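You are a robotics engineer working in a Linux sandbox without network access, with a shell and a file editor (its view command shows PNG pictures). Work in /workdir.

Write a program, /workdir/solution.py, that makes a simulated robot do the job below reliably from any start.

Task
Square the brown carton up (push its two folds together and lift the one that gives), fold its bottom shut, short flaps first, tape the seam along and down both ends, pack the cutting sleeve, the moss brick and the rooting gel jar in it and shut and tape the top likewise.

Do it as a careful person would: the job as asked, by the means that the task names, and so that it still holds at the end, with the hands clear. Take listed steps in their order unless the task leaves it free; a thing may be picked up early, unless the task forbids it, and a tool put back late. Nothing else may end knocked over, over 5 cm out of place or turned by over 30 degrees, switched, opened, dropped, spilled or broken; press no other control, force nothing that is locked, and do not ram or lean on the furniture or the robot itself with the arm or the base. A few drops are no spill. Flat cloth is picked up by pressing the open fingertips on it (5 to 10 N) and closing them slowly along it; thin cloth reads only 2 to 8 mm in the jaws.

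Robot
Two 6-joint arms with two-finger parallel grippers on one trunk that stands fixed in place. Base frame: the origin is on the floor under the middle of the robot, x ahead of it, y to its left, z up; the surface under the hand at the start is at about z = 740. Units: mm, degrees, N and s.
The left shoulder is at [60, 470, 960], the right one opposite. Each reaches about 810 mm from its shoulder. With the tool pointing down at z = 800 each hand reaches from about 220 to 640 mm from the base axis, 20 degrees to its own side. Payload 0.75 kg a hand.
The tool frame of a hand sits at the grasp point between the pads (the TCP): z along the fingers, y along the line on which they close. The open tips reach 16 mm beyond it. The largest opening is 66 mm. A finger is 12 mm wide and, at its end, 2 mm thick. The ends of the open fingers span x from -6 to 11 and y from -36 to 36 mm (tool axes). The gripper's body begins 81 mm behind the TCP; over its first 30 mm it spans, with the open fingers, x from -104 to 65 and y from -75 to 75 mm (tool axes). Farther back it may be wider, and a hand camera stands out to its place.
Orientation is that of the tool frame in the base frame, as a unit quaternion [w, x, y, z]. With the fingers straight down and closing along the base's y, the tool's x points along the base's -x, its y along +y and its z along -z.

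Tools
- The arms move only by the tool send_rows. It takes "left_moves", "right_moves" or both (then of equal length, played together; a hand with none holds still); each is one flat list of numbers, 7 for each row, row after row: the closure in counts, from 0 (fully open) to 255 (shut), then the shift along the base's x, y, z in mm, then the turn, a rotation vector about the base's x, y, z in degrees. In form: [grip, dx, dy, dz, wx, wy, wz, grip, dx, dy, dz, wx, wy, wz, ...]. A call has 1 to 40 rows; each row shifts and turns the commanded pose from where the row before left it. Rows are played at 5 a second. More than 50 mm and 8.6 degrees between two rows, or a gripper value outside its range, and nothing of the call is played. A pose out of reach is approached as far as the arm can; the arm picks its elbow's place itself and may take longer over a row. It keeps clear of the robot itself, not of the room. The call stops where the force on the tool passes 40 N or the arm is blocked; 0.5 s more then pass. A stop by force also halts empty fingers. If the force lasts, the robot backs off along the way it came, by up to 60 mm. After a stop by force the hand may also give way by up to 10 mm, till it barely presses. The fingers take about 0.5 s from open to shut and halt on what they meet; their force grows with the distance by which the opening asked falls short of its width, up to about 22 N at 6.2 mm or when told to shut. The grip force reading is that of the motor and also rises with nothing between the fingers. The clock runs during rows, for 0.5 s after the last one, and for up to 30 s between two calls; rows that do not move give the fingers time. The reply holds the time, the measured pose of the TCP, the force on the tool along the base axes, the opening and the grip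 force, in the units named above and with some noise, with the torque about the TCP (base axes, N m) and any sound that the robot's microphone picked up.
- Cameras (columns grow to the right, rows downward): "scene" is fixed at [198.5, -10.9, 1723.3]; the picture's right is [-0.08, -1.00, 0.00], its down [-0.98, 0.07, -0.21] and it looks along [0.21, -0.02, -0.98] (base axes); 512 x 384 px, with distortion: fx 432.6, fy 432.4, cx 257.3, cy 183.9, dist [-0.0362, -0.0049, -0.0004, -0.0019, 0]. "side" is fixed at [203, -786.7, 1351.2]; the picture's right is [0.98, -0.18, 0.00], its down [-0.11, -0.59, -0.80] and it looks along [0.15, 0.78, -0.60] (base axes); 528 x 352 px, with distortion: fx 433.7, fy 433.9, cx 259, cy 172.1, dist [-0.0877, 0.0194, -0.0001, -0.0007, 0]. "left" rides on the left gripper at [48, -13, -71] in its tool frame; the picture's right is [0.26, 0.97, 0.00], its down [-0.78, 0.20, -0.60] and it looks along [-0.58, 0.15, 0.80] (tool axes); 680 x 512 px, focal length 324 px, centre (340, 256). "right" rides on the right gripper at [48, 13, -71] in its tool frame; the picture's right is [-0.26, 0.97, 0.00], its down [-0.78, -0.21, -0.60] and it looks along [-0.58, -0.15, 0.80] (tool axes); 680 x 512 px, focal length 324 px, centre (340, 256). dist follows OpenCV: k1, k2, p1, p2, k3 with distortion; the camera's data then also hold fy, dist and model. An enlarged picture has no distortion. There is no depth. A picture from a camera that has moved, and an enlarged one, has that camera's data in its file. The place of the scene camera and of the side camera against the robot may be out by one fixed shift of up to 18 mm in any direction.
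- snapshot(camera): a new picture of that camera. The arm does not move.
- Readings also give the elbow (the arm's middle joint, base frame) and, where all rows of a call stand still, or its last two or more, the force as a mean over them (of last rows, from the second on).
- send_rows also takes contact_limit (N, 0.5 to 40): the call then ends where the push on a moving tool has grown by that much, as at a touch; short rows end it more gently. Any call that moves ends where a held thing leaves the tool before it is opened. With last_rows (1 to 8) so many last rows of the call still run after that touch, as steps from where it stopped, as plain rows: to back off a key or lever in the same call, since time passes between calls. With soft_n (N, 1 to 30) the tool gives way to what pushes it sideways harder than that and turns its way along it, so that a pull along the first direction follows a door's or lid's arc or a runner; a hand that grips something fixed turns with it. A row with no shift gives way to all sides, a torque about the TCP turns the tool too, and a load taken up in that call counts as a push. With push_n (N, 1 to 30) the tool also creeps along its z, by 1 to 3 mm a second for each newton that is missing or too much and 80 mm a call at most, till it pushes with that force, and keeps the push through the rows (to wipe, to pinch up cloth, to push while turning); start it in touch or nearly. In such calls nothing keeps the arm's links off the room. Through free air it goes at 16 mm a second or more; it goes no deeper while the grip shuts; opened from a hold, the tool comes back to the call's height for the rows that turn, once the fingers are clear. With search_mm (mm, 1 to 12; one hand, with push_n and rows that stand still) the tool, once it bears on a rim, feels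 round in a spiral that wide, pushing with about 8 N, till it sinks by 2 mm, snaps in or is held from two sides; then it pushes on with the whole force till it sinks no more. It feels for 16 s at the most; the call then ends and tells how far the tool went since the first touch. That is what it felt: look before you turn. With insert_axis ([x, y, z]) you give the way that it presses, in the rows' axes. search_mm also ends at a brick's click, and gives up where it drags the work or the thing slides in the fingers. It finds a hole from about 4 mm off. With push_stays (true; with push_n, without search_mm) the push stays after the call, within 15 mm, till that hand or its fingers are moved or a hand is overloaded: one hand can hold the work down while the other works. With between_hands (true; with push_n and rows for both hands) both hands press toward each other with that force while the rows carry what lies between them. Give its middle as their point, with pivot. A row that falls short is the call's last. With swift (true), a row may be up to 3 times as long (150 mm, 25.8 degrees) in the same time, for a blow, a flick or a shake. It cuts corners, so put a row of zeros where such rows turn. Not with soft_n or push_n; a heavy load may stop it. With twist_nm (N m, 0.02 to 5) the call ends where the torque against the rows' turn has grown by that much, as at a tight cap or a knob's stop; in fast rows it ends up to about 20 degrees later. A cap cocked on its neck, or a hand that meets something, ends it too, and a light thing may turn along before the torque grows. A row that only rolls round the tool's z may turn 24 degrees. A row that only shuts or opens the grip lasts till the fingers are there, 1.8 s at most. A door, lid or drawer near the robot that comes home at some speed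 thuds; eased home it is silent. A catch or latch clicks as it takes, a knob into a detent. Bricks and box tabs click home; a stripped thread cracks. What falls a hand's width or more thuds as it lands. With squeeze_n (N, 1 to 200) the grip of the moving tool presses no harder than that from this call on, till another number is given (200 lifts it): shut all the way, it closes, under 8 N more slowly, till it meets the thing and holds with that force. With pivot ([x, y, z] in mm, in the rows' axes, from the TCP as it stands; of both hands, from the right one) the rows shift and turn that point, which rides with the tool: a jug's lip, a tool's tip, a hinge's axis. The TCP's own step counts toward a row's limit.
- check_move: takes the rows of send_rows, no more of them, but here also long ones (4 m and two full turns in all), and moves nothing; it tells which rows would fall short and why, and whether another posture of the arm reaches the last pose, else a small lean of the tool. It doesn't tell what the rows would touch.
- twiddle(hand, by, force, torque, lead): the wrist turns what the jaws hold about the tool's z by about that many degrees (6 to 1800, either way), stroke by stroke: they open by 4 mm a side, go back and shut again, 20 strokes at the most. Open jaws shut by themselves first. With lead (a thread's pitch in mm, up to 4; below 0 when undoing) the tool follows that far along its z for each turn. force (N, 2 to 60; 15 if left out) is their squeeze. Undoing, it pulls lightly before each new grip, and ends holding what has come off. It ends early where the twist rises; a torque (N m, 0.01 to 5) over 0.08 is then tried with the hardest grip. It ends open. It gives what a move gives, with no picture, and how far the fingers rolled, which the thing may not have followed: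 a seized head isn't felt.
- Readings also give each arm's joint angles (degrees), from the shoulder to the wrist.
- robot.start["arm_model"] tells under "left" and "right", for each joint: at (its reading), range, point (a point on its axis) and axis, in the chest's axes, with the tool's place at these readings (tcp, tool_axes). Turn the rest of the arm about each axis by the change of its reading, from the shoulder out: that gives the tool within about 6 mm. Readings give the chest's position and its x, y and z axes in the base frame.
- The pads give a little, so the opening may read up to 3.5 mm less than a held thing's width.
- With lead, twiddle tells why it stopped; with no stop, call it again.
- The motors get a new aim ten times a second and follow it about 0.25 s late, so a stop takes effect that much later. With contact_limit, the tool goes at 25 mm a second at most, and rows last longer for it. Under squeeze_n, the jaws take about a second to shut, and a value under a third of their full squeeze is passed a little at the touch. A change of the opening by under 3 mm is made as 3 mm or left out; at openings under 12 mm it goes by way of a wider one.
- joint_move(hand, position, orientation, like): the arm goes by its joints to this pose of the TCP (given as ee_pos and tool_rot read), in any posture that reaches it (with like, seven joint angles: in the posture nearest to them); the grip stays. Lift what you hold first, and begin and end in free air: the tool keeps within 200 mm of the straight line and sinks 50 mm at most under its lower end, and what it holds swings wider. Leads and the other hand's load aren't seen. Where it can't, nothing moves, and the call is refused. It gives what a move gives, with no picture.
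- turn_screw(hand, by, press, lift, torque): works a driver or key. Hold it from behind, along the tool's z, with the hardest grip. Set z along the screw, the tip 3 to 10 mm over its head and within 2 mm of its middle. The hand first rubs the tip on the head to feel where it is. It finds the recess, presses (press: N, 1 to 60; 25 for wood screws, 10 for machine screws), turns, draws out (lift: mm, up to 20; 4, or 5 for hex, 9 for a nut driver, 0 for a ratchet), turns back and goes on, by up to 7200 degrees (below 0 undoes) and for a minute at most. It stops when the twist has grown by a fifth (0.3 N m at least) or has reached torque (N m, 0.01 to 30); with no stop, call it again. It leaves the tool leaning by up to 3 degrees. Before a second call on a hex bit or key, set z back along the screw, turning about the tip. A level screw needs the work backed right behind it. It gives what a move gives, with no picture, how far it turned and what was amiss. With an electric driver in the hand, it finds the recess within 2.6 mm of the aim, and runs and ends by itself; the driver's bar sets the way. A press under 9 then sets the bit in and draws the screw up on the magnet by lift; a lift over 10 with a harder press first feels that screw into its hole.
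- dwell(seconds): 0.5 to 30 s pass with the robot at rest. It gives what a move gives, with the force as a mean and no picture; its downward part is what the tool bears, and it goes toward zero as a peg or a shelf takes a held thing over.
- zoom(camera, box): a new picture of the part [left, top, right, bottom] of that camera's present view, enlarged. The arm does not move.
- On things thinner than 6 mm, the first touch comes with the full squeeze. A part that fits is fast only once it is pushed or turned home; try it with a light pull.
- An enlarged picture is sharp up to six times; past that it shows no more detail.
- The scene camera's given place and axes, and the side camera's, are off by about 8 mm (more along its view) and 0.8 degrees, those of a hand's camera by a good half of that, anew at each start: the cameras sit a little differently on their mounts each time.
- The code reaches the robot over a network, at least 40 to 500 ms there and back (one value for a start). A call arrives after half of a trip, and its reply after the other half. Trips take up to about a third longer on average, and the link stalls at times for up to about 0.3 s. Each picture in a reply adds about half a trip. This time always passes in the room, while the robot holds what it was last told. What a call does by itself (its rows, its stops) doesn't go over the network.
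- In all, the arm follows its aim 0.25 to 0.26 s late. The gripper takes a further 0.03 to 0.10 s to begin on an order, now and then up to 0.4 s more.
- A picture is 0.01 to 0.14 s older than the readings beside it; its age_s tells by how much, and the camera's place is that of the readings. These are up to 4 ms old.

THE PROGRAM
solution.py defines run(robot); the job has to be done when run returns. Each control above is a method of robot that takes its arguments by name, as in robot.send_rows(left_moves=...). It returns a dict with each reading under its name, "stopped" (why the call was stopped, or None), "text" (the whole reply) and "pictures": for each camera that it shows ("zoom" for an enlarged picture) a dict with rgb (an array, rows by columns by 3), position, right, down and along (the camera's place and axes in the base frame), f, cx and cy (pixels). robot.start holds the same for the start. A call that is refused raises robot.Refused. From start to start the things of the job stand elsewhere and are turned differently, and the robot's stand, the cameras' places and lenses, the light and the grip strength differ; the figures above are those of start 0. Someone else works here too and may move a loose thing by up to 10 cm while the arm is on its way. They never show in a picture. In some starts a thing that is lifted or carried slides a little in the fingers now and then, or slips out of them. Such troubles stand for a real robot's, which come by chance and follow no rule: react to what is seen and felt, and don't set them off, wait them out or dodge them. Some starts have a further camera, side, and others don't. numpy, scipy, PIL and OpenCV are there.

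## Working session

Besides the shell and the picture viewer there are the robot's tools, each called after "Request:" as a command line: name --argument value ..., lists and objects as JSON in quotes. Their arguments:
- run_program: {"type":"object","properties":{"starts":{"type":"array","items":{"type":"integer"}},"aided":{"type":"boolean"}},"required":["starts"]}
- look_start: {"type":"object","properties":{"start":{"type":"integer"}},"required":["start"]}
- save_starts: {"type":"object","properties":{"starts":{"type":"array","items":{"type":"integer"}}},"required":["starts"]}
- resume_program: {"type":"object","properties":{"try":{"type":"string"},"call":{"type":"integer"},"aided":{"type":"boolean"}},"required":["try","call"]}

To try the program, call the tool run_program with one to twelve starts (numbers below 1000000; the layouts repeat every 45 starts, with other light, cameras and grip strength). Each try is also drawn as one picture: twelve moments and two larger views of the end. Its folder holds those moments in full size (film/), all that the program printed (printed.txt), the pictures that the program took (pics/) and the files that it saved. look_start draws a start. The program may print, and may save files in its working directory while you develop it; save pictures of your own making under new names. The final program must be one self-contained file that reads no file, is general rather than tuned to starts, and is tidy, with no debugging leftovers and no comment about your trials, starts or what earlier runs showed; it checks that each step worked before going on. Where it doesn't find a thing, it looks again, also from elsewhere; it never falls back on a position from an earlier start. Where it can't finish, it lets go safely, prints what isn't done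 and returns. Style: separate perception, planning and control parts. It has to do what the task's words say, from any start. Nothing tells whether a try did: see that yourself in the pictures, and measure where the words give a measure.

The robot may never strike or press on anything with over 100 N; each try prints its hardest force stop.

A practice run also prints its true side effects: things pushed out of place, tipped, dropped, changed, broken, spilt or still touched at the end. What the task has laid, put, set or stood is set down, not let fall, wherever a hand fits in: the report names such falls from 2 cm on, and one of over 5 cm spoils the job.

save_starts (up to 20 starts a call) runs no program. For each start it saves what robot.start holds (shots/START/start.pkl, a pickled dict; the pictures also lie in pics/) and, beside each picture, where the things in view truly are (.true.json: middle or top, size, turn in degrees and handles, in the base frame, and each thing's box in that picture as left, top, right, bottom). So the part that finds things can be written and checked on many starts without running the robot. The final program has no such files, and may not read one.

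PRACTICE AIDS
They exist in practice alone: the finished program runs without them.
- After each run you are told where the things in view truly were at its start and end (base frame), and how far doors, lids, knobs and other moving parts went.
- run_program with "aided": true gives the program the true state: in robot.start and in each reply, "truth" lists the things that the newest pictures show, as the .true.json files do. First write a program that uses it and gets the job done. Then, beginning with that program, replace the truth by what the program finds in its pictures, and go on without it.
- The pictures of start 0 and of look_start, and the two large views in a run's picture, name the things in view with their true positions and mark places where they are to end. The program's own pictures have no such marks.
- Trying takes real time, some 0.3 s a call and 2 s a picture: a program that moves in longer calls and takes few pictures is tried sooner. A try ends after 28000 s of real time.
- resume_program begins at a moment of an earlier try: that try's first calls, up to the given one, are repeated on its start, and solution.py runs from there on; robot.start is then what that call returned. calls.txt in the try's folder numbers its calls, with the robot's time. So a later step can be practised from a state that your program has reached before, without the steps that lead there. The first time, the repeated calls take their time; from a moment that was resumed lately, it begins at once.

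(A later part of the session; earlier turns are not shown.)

Request:
run_program --starts '[139,140,141,142,143,144,145,146,147,148,149,150]' --aided false

```text
start 139: the program ran to its end; ended at 2125 s after 842 calls; force stops 0; side effects: none; picture: runs/124_start139/film.png
truly, at the start (base frame, mm): brown carton middle [474.0, -281.0, 742.0], turned -99.0 degrees; cutting sleeve middle [558.0, 2.0, 759.0], turned -90.0 degrees; brown carton inside top [430.0, -274.0, 818.0], turned -99.0 degrees; moss brick middle [450.0, 21.0, 756.0], turned -71.0 degrees; rooting gel jar middle [366.0, -1.0, 760.0], turned -100.0 degrees; brown carton back bottom flap middle [364.0, -416.0, 751.0], turned to 0.0 degrees (shut 90.0, open 0.0); brown carton back wall middle [452.0, -429.0, 751.0], turned to 178.0 degrees (shut 90.0, open 0.0); brown carton front bottom flap middle [386.0, -267.0, 742.0], turned to 0.0 degrees (shut 90.0, open 0.0); brown carton left bottom flap middle [396.0, -233.0, 748.0], turned to 0.0 degrees (shut 90.0, open 0.0); brown carton left wall middle [480.0, -246.0, 748.0], turned to 2.0 degrees (shut 90.0, open 0.0); brown carton back top flap middle [539.0, -442.0, 751.0], turned to 0.0 degrees (shut 90.0, open 0.0); brown carton front top flap middle [562.0, -294.0, 742.0], turned to 0.0 degrees (shut 90.0, open 0.0); brown carton left top flap middle [564.0, -259.0, 748.0], turned to 0.0 degrees (shut 90.0, open 0.0); red tape gun middle [428.0, -669.0, 769.0], turned -4.0 degrees
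truly, at the end (base frame, mm): brown carton middle [306.0, -47.0, 792.0], turned 91.0 degrees; cutting sleeve middle [388.0, -48.0, 763.0], turned 2.0 degrees; moss brick middle [412.0, -48.0, 798.0], turned -179.0 degrees; brown carton left top flap middle [384.0, -119.0, 836.0], turned to 95.3 degrees (shut 90.0, open 0.0); brown carton left wall middle [385.0, -157.0, 792.0], turned to 89.3 degrees (shut 90.0, open 0.0); red tape gun middle [431.0, -673.0, 769.0], turned -3.0 degrees
truly, parts that move: brown carton back bottom flap turns from 90 (shut) to 0 (open) degrees: 0 at the start, -1.4 to 90.4 on the way, 90 at the end; brown carton back wall turns from 90 (shut) to 0 (open) degrees: 178 at the start, 45 to 178 on the way, 90.7 at the end; brown carton front bottom flap turns from 90 (shut) to 0 (open) degrees: 0 at the start, -1.4 to 90.4 on the way, 90 at the end; brown carton left bottom flap turns from 90 (shut) to 0 (open) degrees: 0 at the start, 0 to 152.5 on the way, 89.7 at the end; brown carton left wall turns from 90 (shut) to 0 (open) degrees: 2 at the start, 2 to 135 on the way, 89.3 at the end; brown carton back top flap turns from 90 (shut) to 0 (open) degrees: 0 at the start, -0.8 to 90.6 on the way, 90.5 at the end; brown carton front top flap turns from 90 (shut) to 0 (open) degrees: 0 at the start, -1.9 to 90.6 on the way, 90.6 at the end; brown carton left top flap turns from 90 (shut) to 0 (open) degrees: 0 at the start, 0 to 157 on the way, 95.3 at the end
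Trying to tape the seam: stopped in row 6 (right hand): the held thing left the tool; the commanded pose is now the measured one.

start 140: the program ran to its end; ended at 2167 s after 845 calls; force stops 0; side effects: none; picture: runs/124_start140/film.png
truly, at the start (base frame, mm): brown carton middle [430.0, -195.0, 742.0], turned -90.0 degrees; cutting sleeve middle [560.0, 70.0, 759.0], turned -90.0 degrees; brown carton inside top [385.0, -195.0, 818.0], turned -90.0 degrees; moss brick middle [460.0, 70.0, 756.0], turned -90.0 degrees; rooting gel jar middle [360.0, 70.0, 760.0], turned -90.0 degrees; brown carton back bottom flap middle [341.0, -345.0, 751.0], turned to 0.0 degrees (shut 90.0, open 0.0); brown carton left bottom flap middle [345.0, -160.0, 748.0], turned to 0.0 degrees (shut 90.0, open 0.0); brown carton front bottom flap middle [341.0, -195.0, 742.0], turned to 0.0 degrees (shut 90.0, open 0.0); brown carton left wall middle [430.0, -160.0, 748.0], turned to 2.0 degrees (shut 90.0, open 0.0); brown carton back wall middle [430.0, -345.0, 751.0], turned to 178.0 degrees (shut 90.0, open 0.0); brown carton left top flap middle [515.0, -160.0, 748.0], turned to 0.0 degrees (shut 90.0, open 0.0); brown carton back top flap middle [519.0, -345.0, 751.0], turned to 0.0 degrees (shut 90.0, open 0.0); brown carton front top flap middle [519.0, -195.0, 742.0], turned to 0.0 degrees (shut 90.0, open 0.0); carton leaflet middle [760.0, 0.0, 873.0], turned -90.0 degrees
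truly, at the end (base frame, mm): brown carton middle [467.0, -47.0, 792.0], turned -91.0 degrees; cutting sleeve middle [395.0, -49.0, 763.0], turned -1.0 degrees; brown carton inside top [391.0, -46.0, 748.0], turned -91.0 degrees; moss brick middle [418.0, -50.0, 797.0], turned -180.0 degrees; rooting gel jar middle [346.0, -48.0, 801.0], turned -144.0 degrees; red tape gun middle [474.0, -608.0, 769.0], turned -1.0 degrees; brown carton right top flap middle [389.0, -121.0, 837.0], turned to 93.9 degrees (shut 90.0, open 0.0); brown carton right wall middle [389.0, -159.0, 792.0], turned to 89.0 degrees (shut 90.0, open 0.0)
truly, parts that move: brown carton back bottom flap turns from 90 (shut) to 0 (open) degrees: 0 at the start, -1.4 to 90.5 on the way, 90 at the end; brown carton left bottom flap turns from 90 (shut) to 0 (open) degrees: 0 at the start, 0 to 171.8 on the way, 89.7 at the end; brown carton front bottom flap turns from 90 (shut) to 0 (open) degrees: 0 at the start, -1.4 to 90.4 on the way, 90 at the end; brown carton left wall turns from 90 (shut) to 0 (open) degrees: 2 at the start, 2 to 135 on the way, 89 at the end; brown carton back wall turns from 90 (shut) to 0 (open) degrees: 178 at the start, 45 to 178 on the way, 91 at the end; brown carton left top flap turns from 90 (shut) to 0 (open) degrees: 0 at the start, 0 to 156 on the way, 93.1 at the end; brown carton back top flap turns from 90 (shut) to 0 (open) degrees: 0 at the start, -1.4 to 90.5 on the way, 90.5 at the end; brown carton front top flap turns from 90 (shut) to 0 (open) degrees: 0 at the start, -1.5 to 90.6 on the way, 90.5 at the end
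Trying to pack the cutting sleeve: the left hand lands on something.

start 141: the program ran to its end; ended at 1929 s after 805 calls; force stops 0; side effects: none; picture: runs/124_start141/film.png
truly, at the start (base frame, mm): brown carton middle [418.0, -122.0, 742.0], turned -89.0 degrees; cutting sleeve middle [556.0, 116.0, 759.0], turned -87.0 degrees; brown carton inside top [373.0, -123.0, 818.0], turned -89.0 degrees; moss brick middle [456.0, 181.0, 756.0], turned -109.0 degrees; rooting gel jar middle [368.0, 142.0, 760.0], turned -94.0 degrees; brown carton back bottom flap middle [332.0, -274.0, 751.0], turned to 0.0 degrees (shut 90.0, open 0.0); brown carton back wall middle [421.0, -272.0, 751.0], turned to 178.0 degrees (shut 90.0, open 0.0); brown carton front bottom flap middle [329.0, -124.0, 742.0], turned to 0.0 degrees (shut 90.0, open 0.0); brown carton left bottom flap middle [332.0, -89.0, 748.0], turned to 0.0 degrees (shut 90.0, open 0.0); brown carton left wall middle [417.0, -87.0, 748.0], turned to 2.0 degrees (shut 90.0, open 0.0); brown carton right bottom flap middle [337.0, -309.0, 744.0], turned to -0.0 degrees (shut 90.0, open 0.0); brown carton right wall middle [422.0, -307.0, 744.0], turned to 2.0 degrees (shut 90.0, open 0.0); brown carton back top flap middle [510.0, -270.0, 751.0], turned to 0.0 degrees (shut 90.0, open 0.0); brown carton front top flap middle [507.0, -120.0, 742.0], turned to 0.0 degrees (shut 90.0, open 0.0); brown carton left top flap middle [502.0, -85.0, 748.0], turned to 0.0 degrees (shut 90.0, open 0.0); brown carton right top flap middle [507.0, -305.0, 744.0], turned to -0.0 degrees (shut 90.0, open 0.0)
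truly, at the end (base frame, mm): brown carton middle [468.0, -41.0, 792.0], turned -88.0 degrees; cutting sleeve middle [394.0, -44.0, 762.0], turned 1.0 degrees; brown carton inside top [391.0, -43.0, 748.0], turned -88.0 degrees; moss brick middle [420.0, -42.0, 797.0], turned -178.0 degrees; rooting gel jar middle [346.0, -45.0, 801.0], turned -144.0 degrees; red tape gun middle [457.0, -555.0, 769.0], turned -17.0 degrees; brown carton right top flap middle [393.0, -118.0, 839.0], turned to 90.2 degrees (shut 90.0, open 0.0); brown carton right wall middle [394.0, -156.0, 792.0], turned to 89.1 degrees (shut 90.0, open 0.0)
truly, parts that move: brown carton back bottom flap turns from 90 (shut) to 0 (open) degrees: 0 at the start, -1.4 to 90.6 on the way, 90 at the end; brown carton back wall turns from 90 (shut) to 0 (open) degrees: 178 at the start, 45 to 178 on the way, 90.9 at the end; brown carton front bottom flap turns from 90 (shut) to 0 (open) degrees: 0 at the start, -1.5 to 90.4 on the way, 90 at the end; brown carton left bottom flap turns from 90 (shut) to 0 (open) degrees: 0 at the start, 0 to 154.6 on the way, 89.7 at the end; brown carton left wall turns from 90 (shut) to 0 (open) degrees: 2 at the start, 2 to 135 on the way, 89.1 at the end; brown carton right bottom flap turns from 90 (shut) to 0 (open) degrees: -0 at the start, -0 to 157.4 on the way, 89.7 at the end; brown carton right wall turns from 90 (shut) to 0 (open) degrees: 2 at the start, 2 to 135 on the way, 89.1 at the end; brown carton back top flap turns from 90 (shut) to 0 (open) degrees: 0 at the start, -1.3 to 90.4 on the way, 90.3 at the end

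start 142: the program ran to its end; ended at 1986 s after 814 calls; force stops 0; side effects: none; picture: runs/124_start142/film.png
truly, at the start (base frame, mm): brown carton middle [388.0, -233.0, 742.0], turned -113.0 degrees; cutting sleeve middle [513.0, 70.0, 759.0], turned -112.0 degrees; brown carton inside top [347.0, -216.0, 818.0], turned -113.0 degrees; moss brick middle [419.0, 42.0, 756.0], turned -90.0 degrees; rooting gel jar middle [328.0, 83.0, 760.0], turned -78.0 degrees; brown carton left bottom flap middle [323.0, -168.0, 748.0], turned to 0.0 degrees (shut 90.0, open 0.0); brown carton left wall middle [402.0, -201.0, 748.0], turned to 2.0 degrees (shut 90.0, open 0.0); brown carton front bottom flap middle [306.0, -199.0, 742.0], turned to 0.0 degrees (shut 90.0, open 0.0); brown carton back wall middle [330.0, -371.0, 751.0], turned to 178.0 degrees (shut 90.0, open 0.0); brown carton back bottom flap middle [248.0, -337.0, 751.0], turned to 0.0 degrees (shut 90.0, open 0.0); brown carton left top flap middle [480.0, -234.0, 748.0], turned to 0.0 degrees (shut 90.0, open 0.0); brown carton front top flap middle [470.0, -268.0, 742.0], turned to 0.0 degrees (shut 90.0, open 0.0); brown carton back top flap middle [412.0, -406.0, 751.0], turned to 0.0 degrees (shut 90.0, open 0.0)
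truly, at the end (base frame, mm): brown carton middle [306.0, -49.0, 792.0], turned 91.0 degrees; cutting sleeve middle [378.0, -46.0, 763.0], turned -179.0 degrees; brown carton inside top [383.0, -48.0, 748.0], turned 91.0 degrees; moss brick middle [354.0, -46.0, 797.0], turned 0.0 degrees; rooting gel jar middle [427.0, -47.0, 801.0], turned 50.0 degrees; brown carton left top flap middle [384.0, -123.0, 839.0], turned to 90.9 degrees (shut 90.0, open 0.0); red tape gun middle [407.0, -650.0, 769.0], turned -17.0 degrees; brown carton left wall middle [384.0, -161.0, 792.0], turned to 90.7 degrees (shut 90.0, open 0.0)
truly, parts that move: brown carton left bottom flap turns from 90 (shut) to 0 (open) degrees: 0 at the start, 0 to 153.8 on the way, 89.7 at the end; brown carton left wall turns from 90 (shut) to 0 (open) degrees: 2 at the start, 2 to 135 on the way, 90.7 at the end; brown carton front bottom flap turns from 90 (shut) to 0 (open) degrees: 0 at the start, -1.4 to 90.5 on the way, 90 at the end; brown carton back wall turns from 90 (shut) to 0 (open) degrees: 178 at the start, 45 to 178 on the way, 89.3 at the end; brown carton back bottom flap turns from 90 (shut) to 0 (open) degrees: 0 at the start, -1.5 to 90.6 on the way, 90 at the end; brown carton left top flap turns from 90 (shut) to 0 (open) degrees: 0 at the start, 0 to 153.6 on the way, 90.9 at the end; brown carton front top flap turns from 90 (shut) to 0 (open) degrees: 0 at the start, -1.2 to 90.5 on the way, 90.4 at the end; brown carton back top flap turns from 90 (shut) to 0 (open) degrees: 0 at the start, -0.7 to 90.5 on the way, 90.3 at the end

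start 143: the program ran to its end; ended at 2201 s after 823 calls; force stops 0; side effects: none; picture: runs/124_start143/film.png
truly, at the start (base frame, mm): brown carton middle [412.0, -129.0, 742.0], turned -116.0 degrees; cutting sleeve middle [552.0, 91.0, 759.0], turned -73.0 degrees; brown carton inside top [372.0, -109.0, 818.0], turned -116.0 degrees; moss brick middle [448.0, 62.0, 756.0], turned -91.0 degrees; rooting gel jar middle [376.0, 86.0, 760.0], turned -72.0 degrees; brown carton back top flap middle [428.0, -302.0, 751.0], turned to 0.0 degrees (shut 90.0, open 0.0); brown carton right top flap middle [409.0, -332.0, 744.0], turned to -0.0 degrees (shut 90.0, open 0.0); brown carton back wall middle [347.0, -264.0, 751.0], turned to 178.0 degrees (shut 90.0, open 0.0); brown carton right wall middle [332.0, -296.0, 744.0], turned to 2.0 degrees (shut 90.0, open 0.0); brown carton front top flap middle [492.0, -167.0, 742.0], turned to 0.0 degrees (shut 90.0, open 0.0); brown carton left top flap middle [504.0, -134.0, 748.0], turned to 0.0 degrees (shut 90.0, open 0.0); brown carton back bottom flap middle [267.0, -225.0, 751.0], turned to 0.0 degrees (shut 90.0, open 0.0); brown carton left wall middle [427.0, -97.0, 748.0], turned to 2.0 degrees (shut 90.0, open 0.0); brown carton right bottom flap middle [256.0, -259.0, 744.0], turned to -0.0 degrees (shut 90.0, open 0.0); brown carton front bottom flap middle [332.0, -90.0, 742.0], turned to 0.0 degrees (shut 90.0, open 0.0); brown carton left bottom flap middle [351.0, -60.0, 748.0], turned to 0.0 degrees (shut 90.0, open 0.0)
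truly, at the end (base frame, mm): brown carton middle [459.0, -47.0, 792.0], turned -90.0 degrees; cutting sleeve middle [384.0, -46.0, 763.0], turned -2.0 degrees; brown carton inside top [382.0, -47.0, 748.0], turned -90.0 degrees; moss brick middle [410.0, -49.0, 798.0], turned -180.0 degrees; rooting gel jar middle [335.0, -47.0, 801.0], turned -157.0 degrees; brown carton right top flap middle [383.0, -120.0, 837.0], turned to 93.5 degrees (shut 90.0, open 0.0); red tape gun middle [441.0, -637.0, 769.0], turned 0.0 degrees; brown carton right wall middle [382.0, -158.0, 792.0], turned to 90.5 degrees (shut 90.0, open 0.0)
truly, parts that move: brown carton back top flap turns from 90 (shut) to 0 (open) degrees: 0 at the start, -0.7 to 90.6 on the way, 90.6 at the end; brown carton right top flap turns from 90 (shut) to 0 (open) degrees: -0 at the start, -0 to 158 on the way, 93.5 at the end; brown carton back wall turns from 90 (shut) to 0 (open) degrees: 178 at the start, 45 to 178 on the way, 89.5 at the end; brown carton right wall turns from 90 (shut) to 0 (open) degrees: 2 at the start, 2 to 135 on the way, 90.5 at the end; brown carton front top flap turns from 90 (shut) to 0 (open) degrees: 0 at the start, -0.5 to 90.6 on the way, 90.5 at the end; brown carton left top flap turns from 90 (shut) to 0 (open) degrees: 0 at the start, 0 to 155.9 on the way, 94.3 at the end; brown carton back bottom flap turns from 90 (shut) to 0 (open) degrees: 0 at the start, -1.4 to 90.6 on the way, 90 at the end; brown carton left wall turns from 90 (shut) to 0 (open) degrees: 2 at the start, 2 to 135 on the way, 90.5 at the end
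Trying to put the goods aside: stopped in row 5 (left hand): the held thing left the tool; the commanded pose is now the measured one.

start 144: the program ran to its end; ended at 2137 s after 929 calls; force stops 0; side effects: none; picture: runs/124_start144/film.png
truly, at the start (base frame, mm): brown carton middle [458.0, -78.0, 742.0], turned -114.0 degrees; cutting sleeve middle [547.0, 289.0, 759.0], turned -88.0 degrees; brown carton inside top [417.0, -60.0, 818.0], turned -114.0 degrees; moss brick middle [462.0, 221.0, 756.0], turned -76.0 degrees; rooting gel jar middle [375.0, 269.0, 760.0], turned -78.0 degrees; brown carton front bottom flap middle [377.0, -42.0, 742.0], turned to 0.0 degrees (shut 90.0, open 0.0); brown carton left bottom flap middle [394.0, -11.0, 748.0], turned to 0.0 degrees (shut 90.0, open 0.0); brown carton back bottom flap middle [316.0, -179.0, 751.0], turned to 0.0 degrees (shut 90.0, open 0.0); brown carton left wall middle [472.0, -46.0, 748.0], turned to 2.0 degrees (shut 90.0, open 0.0); brown carton back wall middle [397.0, -215.0, 751.0], turned to 178.0 degrees (shut 90.0, open 0.0); brown carton left top flap middle [550.0, -80.0, 748.0], turned to 0.0 degrees (shut 90.0, open 0.0); brown carton front top flap middle [539.0, -114.0, 742.0], turned to 0.0 degrees (shut 90.0, open 0.0); brown carton back top flap middle [478.0, -251.0, 751.0], turned to 0.0 degrees (shut 90.0, open 0.0); carton leaflet middle [754.0, 156.0, 873.0], turned -91.0 degrees
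truly, at the end (base frame, mm): brown carton middle [314.0, -38.0, 792.0], turned 90.0 degrees; cutting sleeve middle [395.0, -37.0, 763.0], turned -2.0 degrees; brown carton inside top [390.0, -37.0, 748.0], turned 90.0 degrees; moss brick middle [418.0, -37.0, 798.0], turned 1.0 degrees; rooting gel jar middle [344.0, -36.0, 802.0], turned -160.0 degrees; red tape gun middle [442.0, -424.0, 769.0], turned -19.0 degrees; brown carton left top flap middle [391.0, -111.0, 836.0], turned to 94.7 degrees (shut 90.0, open 0.0); brown carton left wall middle [392.0, -149.0, 792.0], turned to 90.0 degrees (shut 90.0, open 0.0)
truly, parts that move: brown carton front bottom flap turns from 90 (shut) to 0 (open) degrees: 0 at the start, -1.5 to 90.7 on the way, 90 at the end; brown carton left bottom flap turns from 90 (shut) to 0 (open) degrees: 0 at the start, 0 to 157.2 on the way, 89.7 at the end; brown carton back bottom flap turns from 90 (shut) to 0 (open) degrees: 0 at the start, -1.5 to 90.7 on the way, 90 at the end; brown carton left wall turns from 90 (shut) to 0 (open) degrees: 2 at the start, 2 to 135 on the way, 90 at the end; brown carton back wall turns from 90 (shut) to 0 (open) degrees: 178 at the start, 45 to 178 on the way, 90 at the end; brown carton left top flap turns from 90 (shut) to 0 (open) degrees: 0 at the start, 0 to 159.2 on the way, 94.7 at the end; brown carton front top flap turns from 90 (shut) to 0 (open) degrees: 0 at the start, -1.1 to 90.7 on the way, 90.6 at the end; brown carton back top flap turns from 90 (shut) to 0 (open) degrees: 0 at the start, -0.7 to 90.7 on the way, 90.6 at the end
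Trying to put the goods aside: stopped in row 7 (left hand): the held thing left the tool; the commanded pose is now the measured one.
Trying to tape the seam: stopped in row 6 (right hand): the held thing left the tool; the commanded pose is now the measured one.
Trying to put the tape gun back: stopped in row 7 (right hand): the held thing left the tool; the commanded pose is now the measured one.
Trying to pack the moss brick: stopped in row 10 (left hand): the held thing left the tool; the commanded pose is now the measured one.

start 145: the program ran to its end; ended at 2088 s after 828 calls; force stops 0; side effects: none; picture: runs/124_start145/film.png
truly, at the start (base frame, mm): brown carton middle [307.0, -167.0, 742.0], turned -98.0 degrees; cutting sleeve middle [451.0, 46.0, 759.0], turned -74.0 degrees; brown carton inside top [263.0, -161.0, 818.0], turned -98.0 degrees; moss brick middle [363.0, 46.0, 756.0], turned -81.0 degrees; rooting gel jar middle [279.0, 87.0, 760.0], turned -82.0 degrees; red tape gun middle [312.0, -613.0, 769.0], turned -7.0 degrees; brown carton right top flap middle [364.0, -363.0, 744.0], turned to -0.0 degrees (shut 90.0, open 0.0); brown carton back top flap middle [373.0, -329.0, 751.0], turned to 0.0 degrees (shut 90.0, open 0.0); brown carton back wall middle [285.0, -316.0, 751.0], turned to 178.0 degrees (shut 90.0, open 0.0); brown carton left wall middle [312.0, -133.0, 748.0], turned to 2.0 degrees (shut 90.0, open 0.0); brown carton left bottom flap middle [228.0, -120.0, 748.0], turned to 0.0 degrees (shut 90.0, open 0.0); brown carton left top flap middle [396.0, -145.0, 748.0], turned to 0.0 degrees (shut 90.0, open 0.0); brown carton back bottom flap middle [197.0, -303.0, 751.0], turned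 to 0.0 degrees (shut 90.0, open 0.0); brown carton front bottom flap middle [219.0, -155.0, 742.0], turned to 0.0 degrees (shut 90.0, open 0.0); brown carton front top flap middle [395.0, -180.0, 742.0], turned to 0.0 degrees (shut 90.0, open 0.0); carton leaflet middle [690.0, 40.0, 873.0], turned -102.0 degrees
truly, at the end (base frame, mm): brown carton middle [315.0, -41.0, 792.0], turned 90.0 degrees; cutting sleeve middle [395.0, -42.0, 762.0], turned 1.0 degrees; red tape gun middle [314.0, -615.0, 769.0], turned -6.0 degrees; brown carton left top flap middle [392.0, -114.0, 839.0], turned to 90.1 degrees (shut 90.0, open 0.0); brown carton left wall middle [393.0, -152.0, 792.0], turned to 89.8 degrees (shut 90.0, open 0.0)
truly, parts that move: brown carton right top flap turns from 90 (shut) to 0 (open) degrees: -0 at the start, -0 to 153.8 on the way, 90.1 at the end; brown carton back top flap turns from 90 (shut) to 0 (open) degrees: 0 at the start, -0.1 to 90.4 on the way, 90.3 at the end; brown carton back wall turns from 90 (shut) to 0 (open) degrees: 178 at the start, 45 to 178 on the way, 90.2 at the end; brown carton left wall turns from 90 (shut) to 0 (open) degrees: 2 at the start, 2 to 135 on the way, 89.8 at the end; brown carton left bottom flap turns from 90 (shut) to 0 (open) degrees: 0 at the start, 0 to 153.1 on the way, 89.7 at the end; brown carton left top flap turns from 90 (shut) to 0 (open) degrees: 0 at the start, 0 to 152.4 on the way, 90.1 at the end; brown carton back bottom flap turns from 90 (shut) to 0 (open) degrees: 0 at the start, -1.4 to 90.4 on the way, 90 at the end; brown carton front bottom flap turns from 90 (shut) to 0 (open) degrees: 0 at the start, -1.4 to 90.4 on the way, 90 at the end
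Trying to tape the seam: stopped in row 13 (right hand): the held thing left the tool; the commanded pose is now the measured one.

start 146: the program ran to its end; ended at 2062 s after 836 calls; force stops 0; side effects: none; picture: runs/124_start146/film.png
truly, at the start (base frame, mm): brown carton middle [407.0, -182.0, 742.0], turned -102.0 degrees; cutting sleeve middle [551.0, 28.0, 759.0], turned -74.0 degrees; brown carton inside top [364.0, -172.0, 818.0], turned -102.0 degrees; moss brick middle [437.0, 53.0, 756.0], turned -83.0 degrees; rooting gel jar middle [366.0, 84.0, 760.0], turned -93.0 degrees; brown carton back bottom flap middle [289.0, -310.0, 751.0], turned to 0.0 degrees (shut 90.0, open 0.0); brown carton back wall middle [376.0, -328.0, 751.0], turned to 178.0 degrees (shut 90.0, open 0.0); brown carton front bottom flap middle [320.0, -163.0, 742.0], turned to 0.0 degrees (shut 90.0, open 0.0); brown carton left bottom flap middle [332.0, -130.0, 748.0], turned to 0.0 degrees (shut 90.0, open 0.0); brown carton left wall middle [415.0, -147.0, 748.0], turned to 2.0 degrees (shut 90.0, open 0.0); brown carton right bottom flap middle [286.0, -345.0, 744.0], turned to -0.0 degrees (shut 90.0, open 0.0); brown carton right wall middle [369.0, -363.0, 744.0], turned to 2.0 degrees (shut 90.0, open 0.0); brown carton back top flap middle [463.0, -347.0, 751.0], turned to 0.0 degrees (shut 90.0, open 0.0); brown carton front top flap middle [494.0, -200.0, 742.0], turned to 0.0 degrees (shut 90.0, open 0.0); brown carton left top flap middle [498.0, -165.0, 748.0], turned to 0.0 degrees (shut 90.0, open 0.0); brown carton right top flap middle [452.0, -380.0, 744.0], turned to -0.0 degrees (shut 90.0, open 0.0)
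truly, at the end (base frame, mm): brown carton middle [466.0, -42.0, 792.0], turned -89.0 degrees; cutting sleeve middle [393.0, -42.0, 763.0], turned 1.0 degrees; brown carton inside top [390.0, -43.0, 748.0], turned -89.0 degrees; moss brick middle [418.0, -44.0, 797.0], turned -179.0 degrees; rooting gel jar middle [344.0, -45.0, 801.0], turned -144.0 degrees; red tape gun middle [421.0, -622.0, 769.0], turned 19.0 degrees; brown carton right top flap middle [392.0, -116.0, 837.0], turned to 93.7 degrees (shut 90.0, open 0.0); brown carton right wall middle [391.0, -154.0, 792.0], turned to 90.9 degrees (shut 90.0, open 0.0)
truly, parts that move: brown carton back bottom flap turns from 90 (shut) to 0 (open) degrees: 0 at the start, -1.4 to 90.5 on the way, 90 at the end; brown carton back wall turns from 90 (shut) to 0 (open) degrees: 178 at the start, 45 to 178 on the way, 89.1 at the end; brown carton front bottom flap turns from 90 (shut) to 0 (open) degrees: 0 at the start, -1.4 to 90.5 on the way, 90 at the end; brown carton left bottom flap turns from 90 (shut) to 0 (open) degrees: 0 at the start, 0 to 157.5 on the way, 90.6 at the end; brown carton left wall turns from 90 (shut) to 0 (open) degrees: 2 at the start, 2 to 135 on the way, 90.9 at the end; brown carton right bottom flap turns from 90 (shut) to 0 (open) degrees: -0 at the start, -0 to 155.2 on the way, 89.7 at the end; brown carton right wall turns from 90 (shut) to 0 (open) degrees: 2 at the start, 2 to 135 on the way, 90.9 at the end; brown carton back top flap turns from 90 (shut) to 0 (open) degrees: 0 at the start, -0.7 to 90.6 on the way, 90.6 at the end

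start 147: the program ran to its end; ended at 1982 s after 836 calls; force stops 0; side effects: none; picture: runs/124_start147/film.png
truly, at the start (base frame, mm): brown carton middle [427.0, -119.0, 742.0], turned -81.0 degrees; cutting sleeve middle [498.0, 191.0, 759.0], turned -88.0 degrees; brown carton inside top [382.0, -125.0, 818.0], turned -81.0 degrees; moss brick middle [405.0, 213.0, 756.0], turned -87.0 degrees; rooting gel jar middle [320.0, 217.0, 760.0], turned -108.0 degrees; brown carton left bottom flap middle [337.0, -97.0, 748.0], turned to 0.0 degrees (shut 90.0, open 0.0); brown carton front bottom flap middle [339.0, -132.0, 742.0], turned to 0.0 degrees (shut 90.0, open 0.0); brown carton left wall middle [421.0, -84.0, 748.0], turned to 2.0 degrees (shut 90.0, open 0.0); brown carton back bottom flap middle [361.0, -280.0, 751.0], turned to 0.0 degrees (shut 90.0, open 0.0); brown carton back wall middle [449.0, -267.0, 751.0], turned to 178.0 degrees (shut 90.0, open 0.0); brown carton left top flap middle [505.0, -71.0, 748.0], turned to 0.0 degrees (shut 90.0, open 0.0); brown carton front top flap middle [514.0, -105.0, 742.0], turned to 0.0 degrees (shut 90.0, open 0.0); brown carton back top flap middle [537.0, -254.0, 751.0], turned to 0.0 degrees (shut 90.0, open 0.0); carton leaflet middle [691.0, 140.0, 873.0], turned -100.0 degrees; red tape gun middle [367.0, -465.0, 769.0], turned 19.0 degrees
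truly, at the end (base frame, mm): brown carton middle [313.0, -45.0, 792.0], turned 90.0 degrees; cutting sleeve middle [393.0, -48.0, 763.0], turned -2.0 degrees; brown carton inside top [389.0, -45.0, 748.0], turned 90.0 degrees; moss brick middle [418.0, -47.0, 798.0], turned -179.0 degrees; red tape gun middle [352.0, -492.0, 769.0], turned 17.0 degrees; brown carton left top flap middle [389.0, -119.0, 836.0], turned to 94.3 degrees (shut 90.0, open 0.0); brown carton left wall middle [390.0, -157.0, 792.0], turned to 89.7 degrees (shut 90.0, open 0.0)
truly, parts that move: brown carton left bottom flap turns from 90 (shut) to 0 (open) degrees: 0 at the start, 0 to 155.5 on the way, 89.7 at the end; brown carton front bottom flap turns from 90 (shut) to 0 (open) degrees: 0 at the start, -1.4 to 90.6 on the way, 90 at the end; brown carton left wall turns from 90 (shut) to 0 (open) degrees: 2 at the start, 2 to 135 on the way, 89.7 at the end; brown carton back bottom flap turns from 90 (shut) to 0 (open) degrees: 0 at the start, -1.4 to 90.6 on the way, 90 at the end; brown carton back wall turns from 90 (shut) to 0 (open) degrees: 178 at the start, 45 to 178 on the way, 90.3 at the end; brown carton left top flap turns from 90 (shut) to 0 (open) degrees: 0 at the start, 0 to 157.8 on the way, 94.3 at the end; brown carton front top flap turns from 90 (shut) to 0 (open) degrees: 0 at the start, -1 to 90.7 on the way, 90.6 at the end; brown carton back top flap turns from 90 (shut) to 0 (open) degrees: 0 at the start, -0.9 to 90.7 on the way, 90.6 at the end
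Trying to push the carton open: the right hand does not get to where it is sent.
Trying to turn the carton over: the carton is not where it was.

start 148: the program ran to its end; ended at 2110 s after 836 calls; force stops 0; side effects: none; picture: runs/124_start148/film.png
truly, at the start (base frame, mm): brown carton middle [398.0, -235.0, 742.0], turned -98.0 degrees; cutting sleeve middle [515.0, 47.0, 759.0], turned -95.0 degrees; brown carton inside top [354.0, -229.0, 818.0], turned -98.0 degrees; moss brick middle [412.0, 34.0, 756.0], turned -71.0 degrees; rooting gel jar middle [322.0, 89.0, 760.0], turned -93.0 degrees; brown carton back wall middle [376.0, -384.0, 751.0], turned to 178.0 degrees (shut 90.0, open 0.0); brown carton back top flap middle [464.0, -397.0, 751.0], turned to 0.0 degrees (shut 90.0, open 0.0); brown carton left wall middle [403.0, -201.0, 748.0], turned to 2.0 degrees (shut 90.0, open 0.0); brown carton front top flap middle [486.0, -248.0, 742.0], turned to 0.0 degrees (shut 90.0, open 0.0); brown carton back bottom flap middle [288.0, -371.0, 751.0], turned to 0.0 degrees (shut 90.0, open 0.0); brown carton left top flap middle [487.0, -213.0, 748.0], turned to 0.0 degrees (shut 90.0, open 0.0); brown carton front bottom flap middle [310.0, -222.0, 742.0], turned to 0.0 degrees (shut 90.0, open 0.0); brown carton left bottom flap middle [319.0, -188.0, 748.0], turned to 0.0 degrees (shut 90.0, open 0.0); red tape gun middle [370.0, -591.0, 769.0], turned 12.0 degrees; carton leaflet middle [678.0, 92.0, 873.0], turned -84.0 degrees
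truly, at the end (base frame, mm): brown carton middle [317.0, -42.0, 792.0], turned 89.0 degrees; cutting sleeve middle [398.0, -43.0, 763.0], turned -1.0 degrees; brown carton inside top [393.0, -44.0, 748.0], turned 89.0 degrees; moss brick middle [421.0, -45.0, 798.0], turned 179.0 degrees; rooting gel jar middle [346.0, -42.0, 802.0], turned -146.0 degrees; red tape gun middle [381.0, -591.0, 769.0], turned 12.0 degrees; brown carton left top flap middle [392.0, -117.0, 836.0], turned to 95.3 degrees (shut 90.0, open 0.0); brown carton left wall middle [391.0, -155.0, 792.0], turned to 89.8 degrees (shut 90.0, open 0.0)
truly, parts that move: brown carton back wall turns from 90 (shut) to 0 (open) degrees: 178 at the start, 45 to 178 on the way, 90.2 at the end; brown carton back top flap turns from 90 (shut) to 0 (open) degrees: 0 at the start, -1.4 to 90.8 on the way, 90.6 at the end; brown carton left wall turns from 90 (shut) to 0 (open) degrees: 2 at the start, 2 to 135 on the way, 89.8 at the end; brown carton front top flap turns from 90 (shut) to 0 (open) degrees: 0 at the start, -1.4 to 90.8 on the way, 90.7 at the end; brown carton back bottom flap turns from 90 (shut) to 0 (open) degrees: 0 at the start, -1.4 to 90.6 on the way, 90 at the end; brown carton left top flap turns from 90 (shut) to 0 (open) degrees: 0 at the start, 0 to 160.1 on the way, 95.3 at the end; brown carton front bottom flap turns from 90 (shut) to 0 (open) degrees: 0 at the start, -1.4 to 90.7 on the way, 90 at the end; brown carton left bottom flap turns from 90 (shut) to 0 (open) degrees: 0 at the start, 0 to 171.4 on the way, 89.7 at the end
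Trying to turn the carton: the carton is not where it was.

start 149: the program ran to its end; ended at 2105 s after 838 calls; force stops 0; side effects: none; picture: runs/124_start149/film.png
truly, at the start (base frame, mm): cutting sleeve middle [562.0, 68.0, 759.0], turned -93.0 degrees; brown carton inside top [425.0, -135.0, 818.0], turned -106.0 degrees; moss brick middle [465.0, 52.0, 756.0], turned -91.0 degrees; rooting gel jar middle [362.0, 79.0, 760.0], turned -85.0 degrees; brown carton back bottom flap middle [340.0, -266.0, 751.0], turned to 0.0 degrees (shut 90.0, open 0.0); brown carton front bottom flap middle [382.0, -122.0, 742.0], turned to 0.0 degrees (shut 90.0, open 0.0); brown carton left bottom flap middle [396.0, -90.0, 748.0], turned to 0.0 degrees (shut 90.0, open 0.0); brown carton back wall middle [425.0, -291.0, 751.0], turned to 178.0 degrees (shut 90.0, open 0.0); brown carton left wall middle [477.0, -114.0, 748.0], turned to 2.0 degrees (shut 90.0, open 0.0); brown carton right bottom flap middle [334.0, -301.0, 744.0], turned to -0.0 degrees (shut 90.0, open 0.0); brown carton right wall middle [415.0, -325.0, 744.0], turned to 2.0 degrees (shut 90.0, open 0.0); brown carton back top flap middle [510.0, -316.0, 751.0], turned to 0.0 degrees (shut 90.0, open 0.0); brown carton front top flap middle [553.0, -173.0, 742.0], turned to 0.0 degrees (shut 90.0, open 0.0); brown carton left top flap middle [559.0, -138.0, 748.0], turned to 0.0 degrees (shut 90.0, open 0.0); brown carton right top flap middle [496.0, -349.0, 744.0], turned to -0.0 degrees (shut 90.0, open 0.0)
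truly, at the end (base frame, mm): brown carton middle [316.0, -47.0, 792.0], turned 90.0 degrees; cutting sleeve middle [389.0, -47.0, 763.0], turned 178.0 degrees; brown carton inside top [393.0, -47.0, 748.0], turned 90.0 degrees; moss brick middle [365.0, -44.0, 797.0], turned 0.0 degrees; rooting gel jar middle [436.0, -48.0, 801.0], turned 42.0 degrees; brown carton left top flap middle [393.0, -121.0, 837.0], turned to 93.1 degrees (shut 90.0, open 0.0); brown carton left wall middle [393.0, -159.0, 792.0], turned to 90.0 degrees (shut 90.0, open 0.0); red tape gun middle [500.0, -660.0, 769.0], turned 14.0 degrees
truly, parts that move: brown carton back bottom flap turns from 90 (shut) to 0 (open) degrees: 0 at the start, -1.4 to 90.4 on the way, 90 at the end; brown carton front bottom flap turns from 90 (shut) to 0 (open) degrees: 0 at the start, -1.5 to 90.3 on the way, 90 at the end; brown carton left bottom flap turns from 90 (shut) to 0 (open) degrees: 0 at the start, 0 to 153.2 on the way, 89.7 at the end; brown carton back wall turns from 90 (shut) to 0 (open) degrees: 178 at the start, 45 to 178 on the way, 90 at the end; brown carton left wall turns from 90 (shut) to 0 (open) degrees: 2 at the start, 2 to 135 on the way, 90 at the end; brown carton right bottom flap turns from 90 (shut) to 0 (open) degrees: -0 at the start, -0 to 155.1 on the way, 89.7 at the end; brown carton right wall turns from 90 (shut) to 0 (open) degrees: 2 at the start, 2 to 135 on the way, 90 at the end; brown carton back top flap turns from 90 (shut) to 0 (open) degrees: 0 at the start, -0.9 to 90.6 on the way, 90.5 at the end
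Trying to turn the carton: the carton is not where it was.

start 150: the program ran to its end; ended at 2014 s after 825 calls; force stops 0; side effects: none; picture: runs/124_start150/film.png
truly, at the start (base frame, mm): brown carton middle [376.0, -133.0, 742.0], turned -100.0 degrees; cutting sleeve middle [506.0, 68.0, 759.0], turned -109.0 degrees; brown carton inside top [332.0, -125.0, 818.0], turned -100.0 degrees; moss brick middle [418.0, 70.0, 756.0], turned -91.0 degrees; rooting gel jar middle [324.0, 115.0, 760.0], turned -69.0 degrees; brown carton back wall middle [349.0, -281.0, 751.0], turned to 178.0 degrees (shut 90.0, open 0.0); brown carton back bottom flap middle [262.0, -265.0, 751.0], turned to 0.0 degrees (shut 90.0, open 0.0); brown carton right wall middle [343.0, -315.0, 744.0], turned to 2.0 degrees (shut 90.0, open 0.0); brown carton back top flap middle [437.0, -296.0, 751.0], turned to 0.0 degrees (shut 90.0, open 0.0); brown carton right bottom flap middle [260.0, -300.0, 744.0], turned to -0.0 degrees (shut 90.0, open 0.0); brown carton right top flap middle [427.0, -330.0, 744.0], turned to -0.0 degrees (shut 90.0, open 0.0); brown carton left wall middle [382.0, -98.0, 748.0], turned to 2.0 degrees (shut 90.0, open 0.0); brown carton front bottom flap middle [288.0, -117.0, 742.0], turned to 0.0 degrees (shut 90.0, open 0.0); brown carton left bottom flap middle [298.0, -84.0, 748.0], turned to 0.0 degrees (shut 90.0, open 0.0); brown carton front top flap middle [463.0, -149.0, 742.0], turned to 0.0 degrees (shut 90.0, open 0.0); brown carton left top flap middle [465.0, -113.0, 748.0], turned to 0.0 degrees (shut 90.0, open 0.0)
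truly, at the end (base frame, mm): brown carton middle [309.0, -45.0, 792.0], turned 91.0 degrees; cutting sleeve middle [389.0, -45.0, 762.0], turned -1.0 degrees; brown carton inside top [386.0, -44.0, 748.0], turned 91.0 degrees; moss brick middle [409.0, -47.0, 797.0], turned -180.0 degrees; rooting gel jar middle [339.0, -46.0, 801.0], turned -120.0 degrees; red tape gun middle [465.0, -548.0, 769.0], turned -16.0 degrees; brown carton left top flap middle [388.0, -119.0, 839.0], turned to 90.1 degrees (shut 90.0, open 0.0); brown carton left wall middle [387.0, -157.0, 792.0], turned to 91.4 degrees (shut 90.0, open 0.0)
truly, parts that move: brown carton back wall turns from 90 (shut) to 0 (open) degrees: 178 at the start, 45 to 178 on the way, 88.6 at the end; brown carton back bottom flap turns from 90 (shut) to 0 (open) degrees: 0 at the start, -1.4 to 90.3 on the way, 90 at the end; brown carton right wall turns from 90 (shut) to 0 (open) degrees: 2 at the start, 2 to 135 on the way, 91.4 at the end; brown carton back top flap turns from 90 (shut) to 0 (open) degrees: 0 at the start, -0.7 to 90.4 on the way, 90.3 at the end; brown carton right bottom flap turns from 90 (shut) to 0 (open) degrees: -0 at the start, -0 to 152.7 on the way, 89.7 at the end; brown carton right top flap turns from 90 (shut) to 0 (open) degrees: -0 at the start, -0 to 158.6 on the way, 90.4 at the end; brown carton left wall turns from 90 (shut) to 0 (open) degrees: 2 at the start, 2 to 135 on the way, 91.4 at the end; brown carton front bottom flap turns from 90 (shut) to 0 (open) degrees: 0 at the start, -1.4 to 90.3 on the way, 90 at the end
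Trying to put the goods aside: the rooting gel jar is not between the fingers.
```

```bash
cd /workdir && python tools/verify.py 124
```

```text
(no output)
```

View /workdir/view/verify0.png

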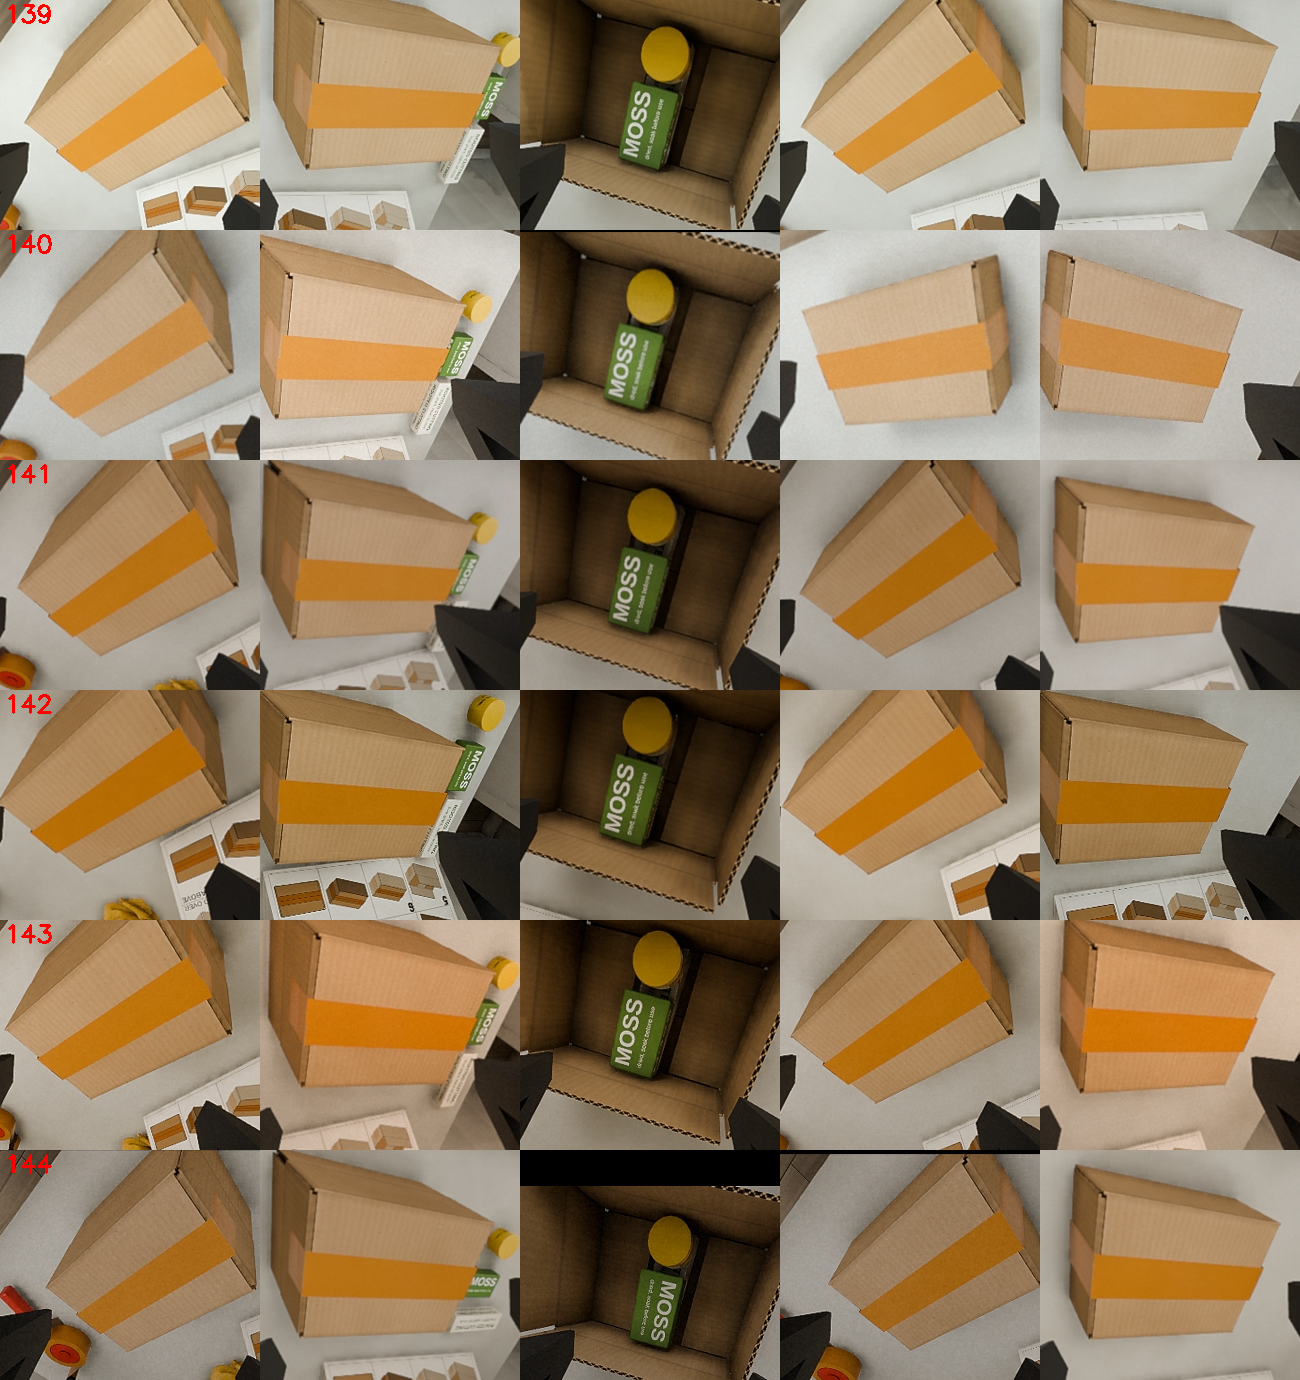

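View /workdir/view/verify1.png

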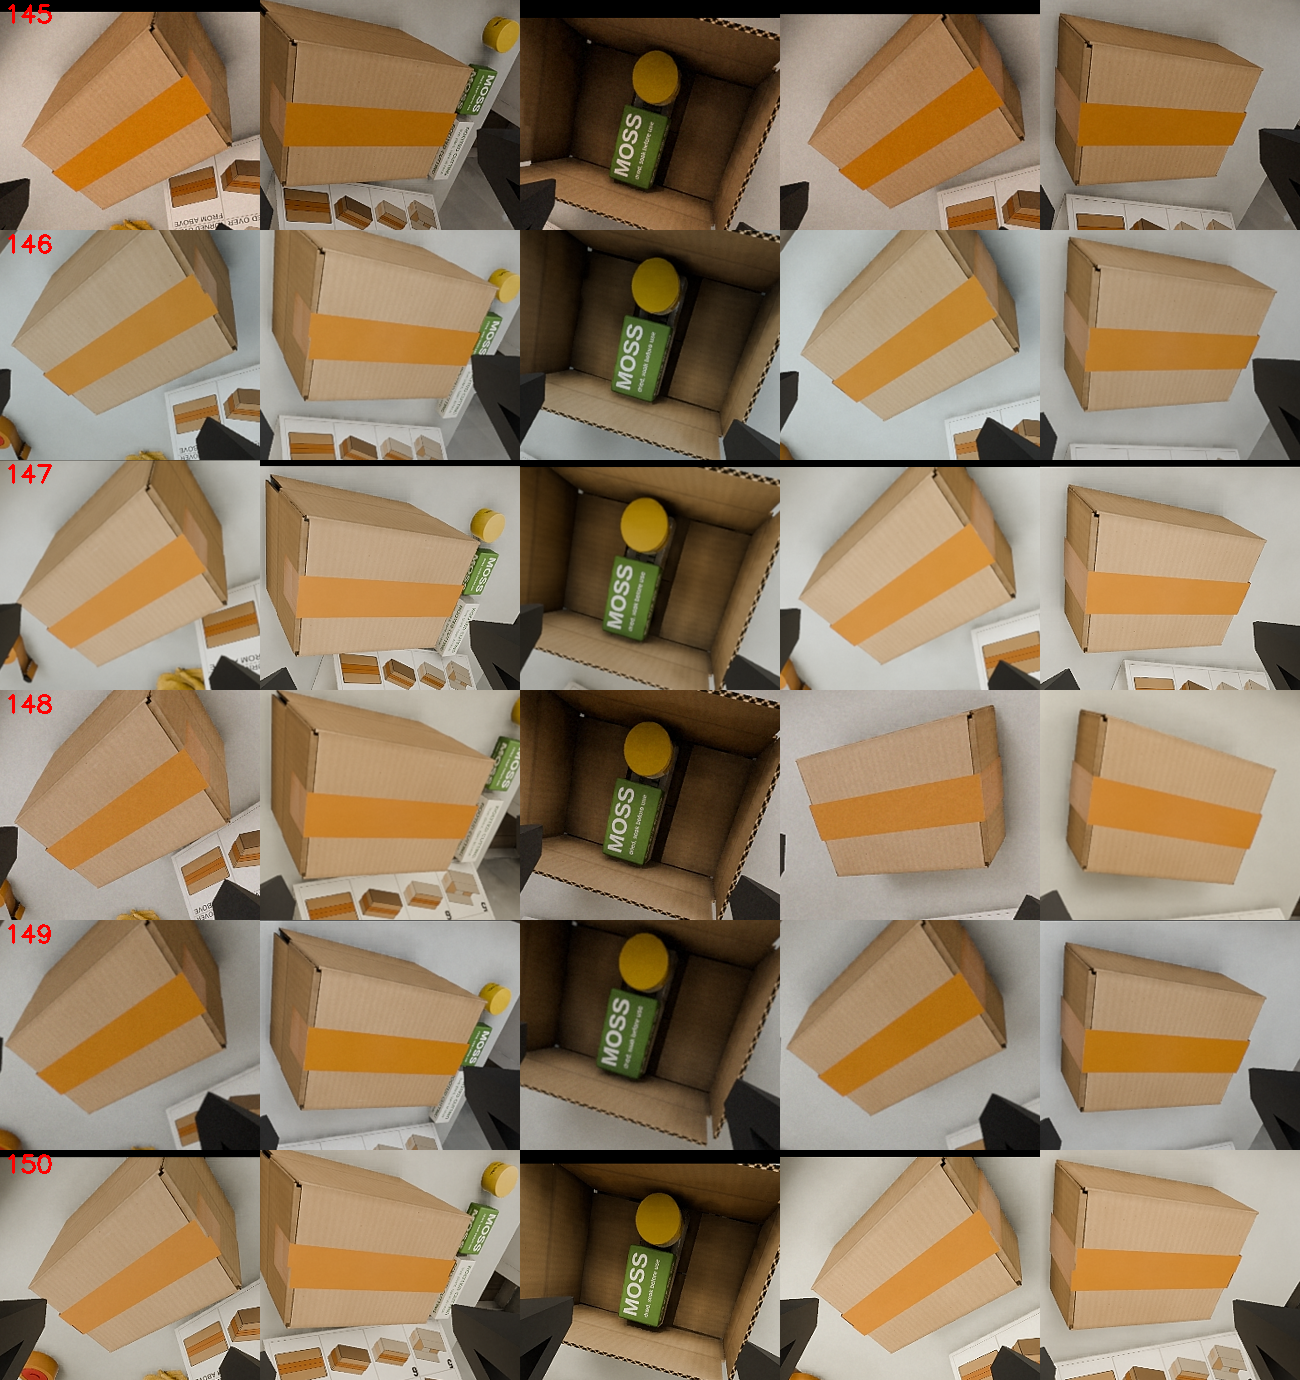

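```bash
cd /workdir && md5sum solution.py old/solution_123.py && grep -c "open(\|pickle\|truth\b" solution.py; grep -n "open(\|pickle\|\"truth\"" solution.py; for k in "left the tool" "right hand): the held" "lands on something" "not between the fingers" "not where it was" "does not get to" "Stopping"; do echo "$k: $(cat runs/12[34]_start*/printed.txt | grep -c "$k") times in $(grep -l "$k" runs/12[34]_start*/printed.txt | wc -l) tries"; done
```

```text
23851e46f32629069e059d07a5e5a217  solution.py
23851e46f32629069e059d07a5e5a217  old/solution_123.py
1
left the tool: 10 times in 7 tries
right hand): the held: 4 times in 3 tries
lands on something: 3 times in 3 tries
not between the fingers: 3 times in 3 tries
not where it was: 4 times in 4 tries
does not get to: 1 times in 1 tries
Stopping: 0 times in 0 tries
```

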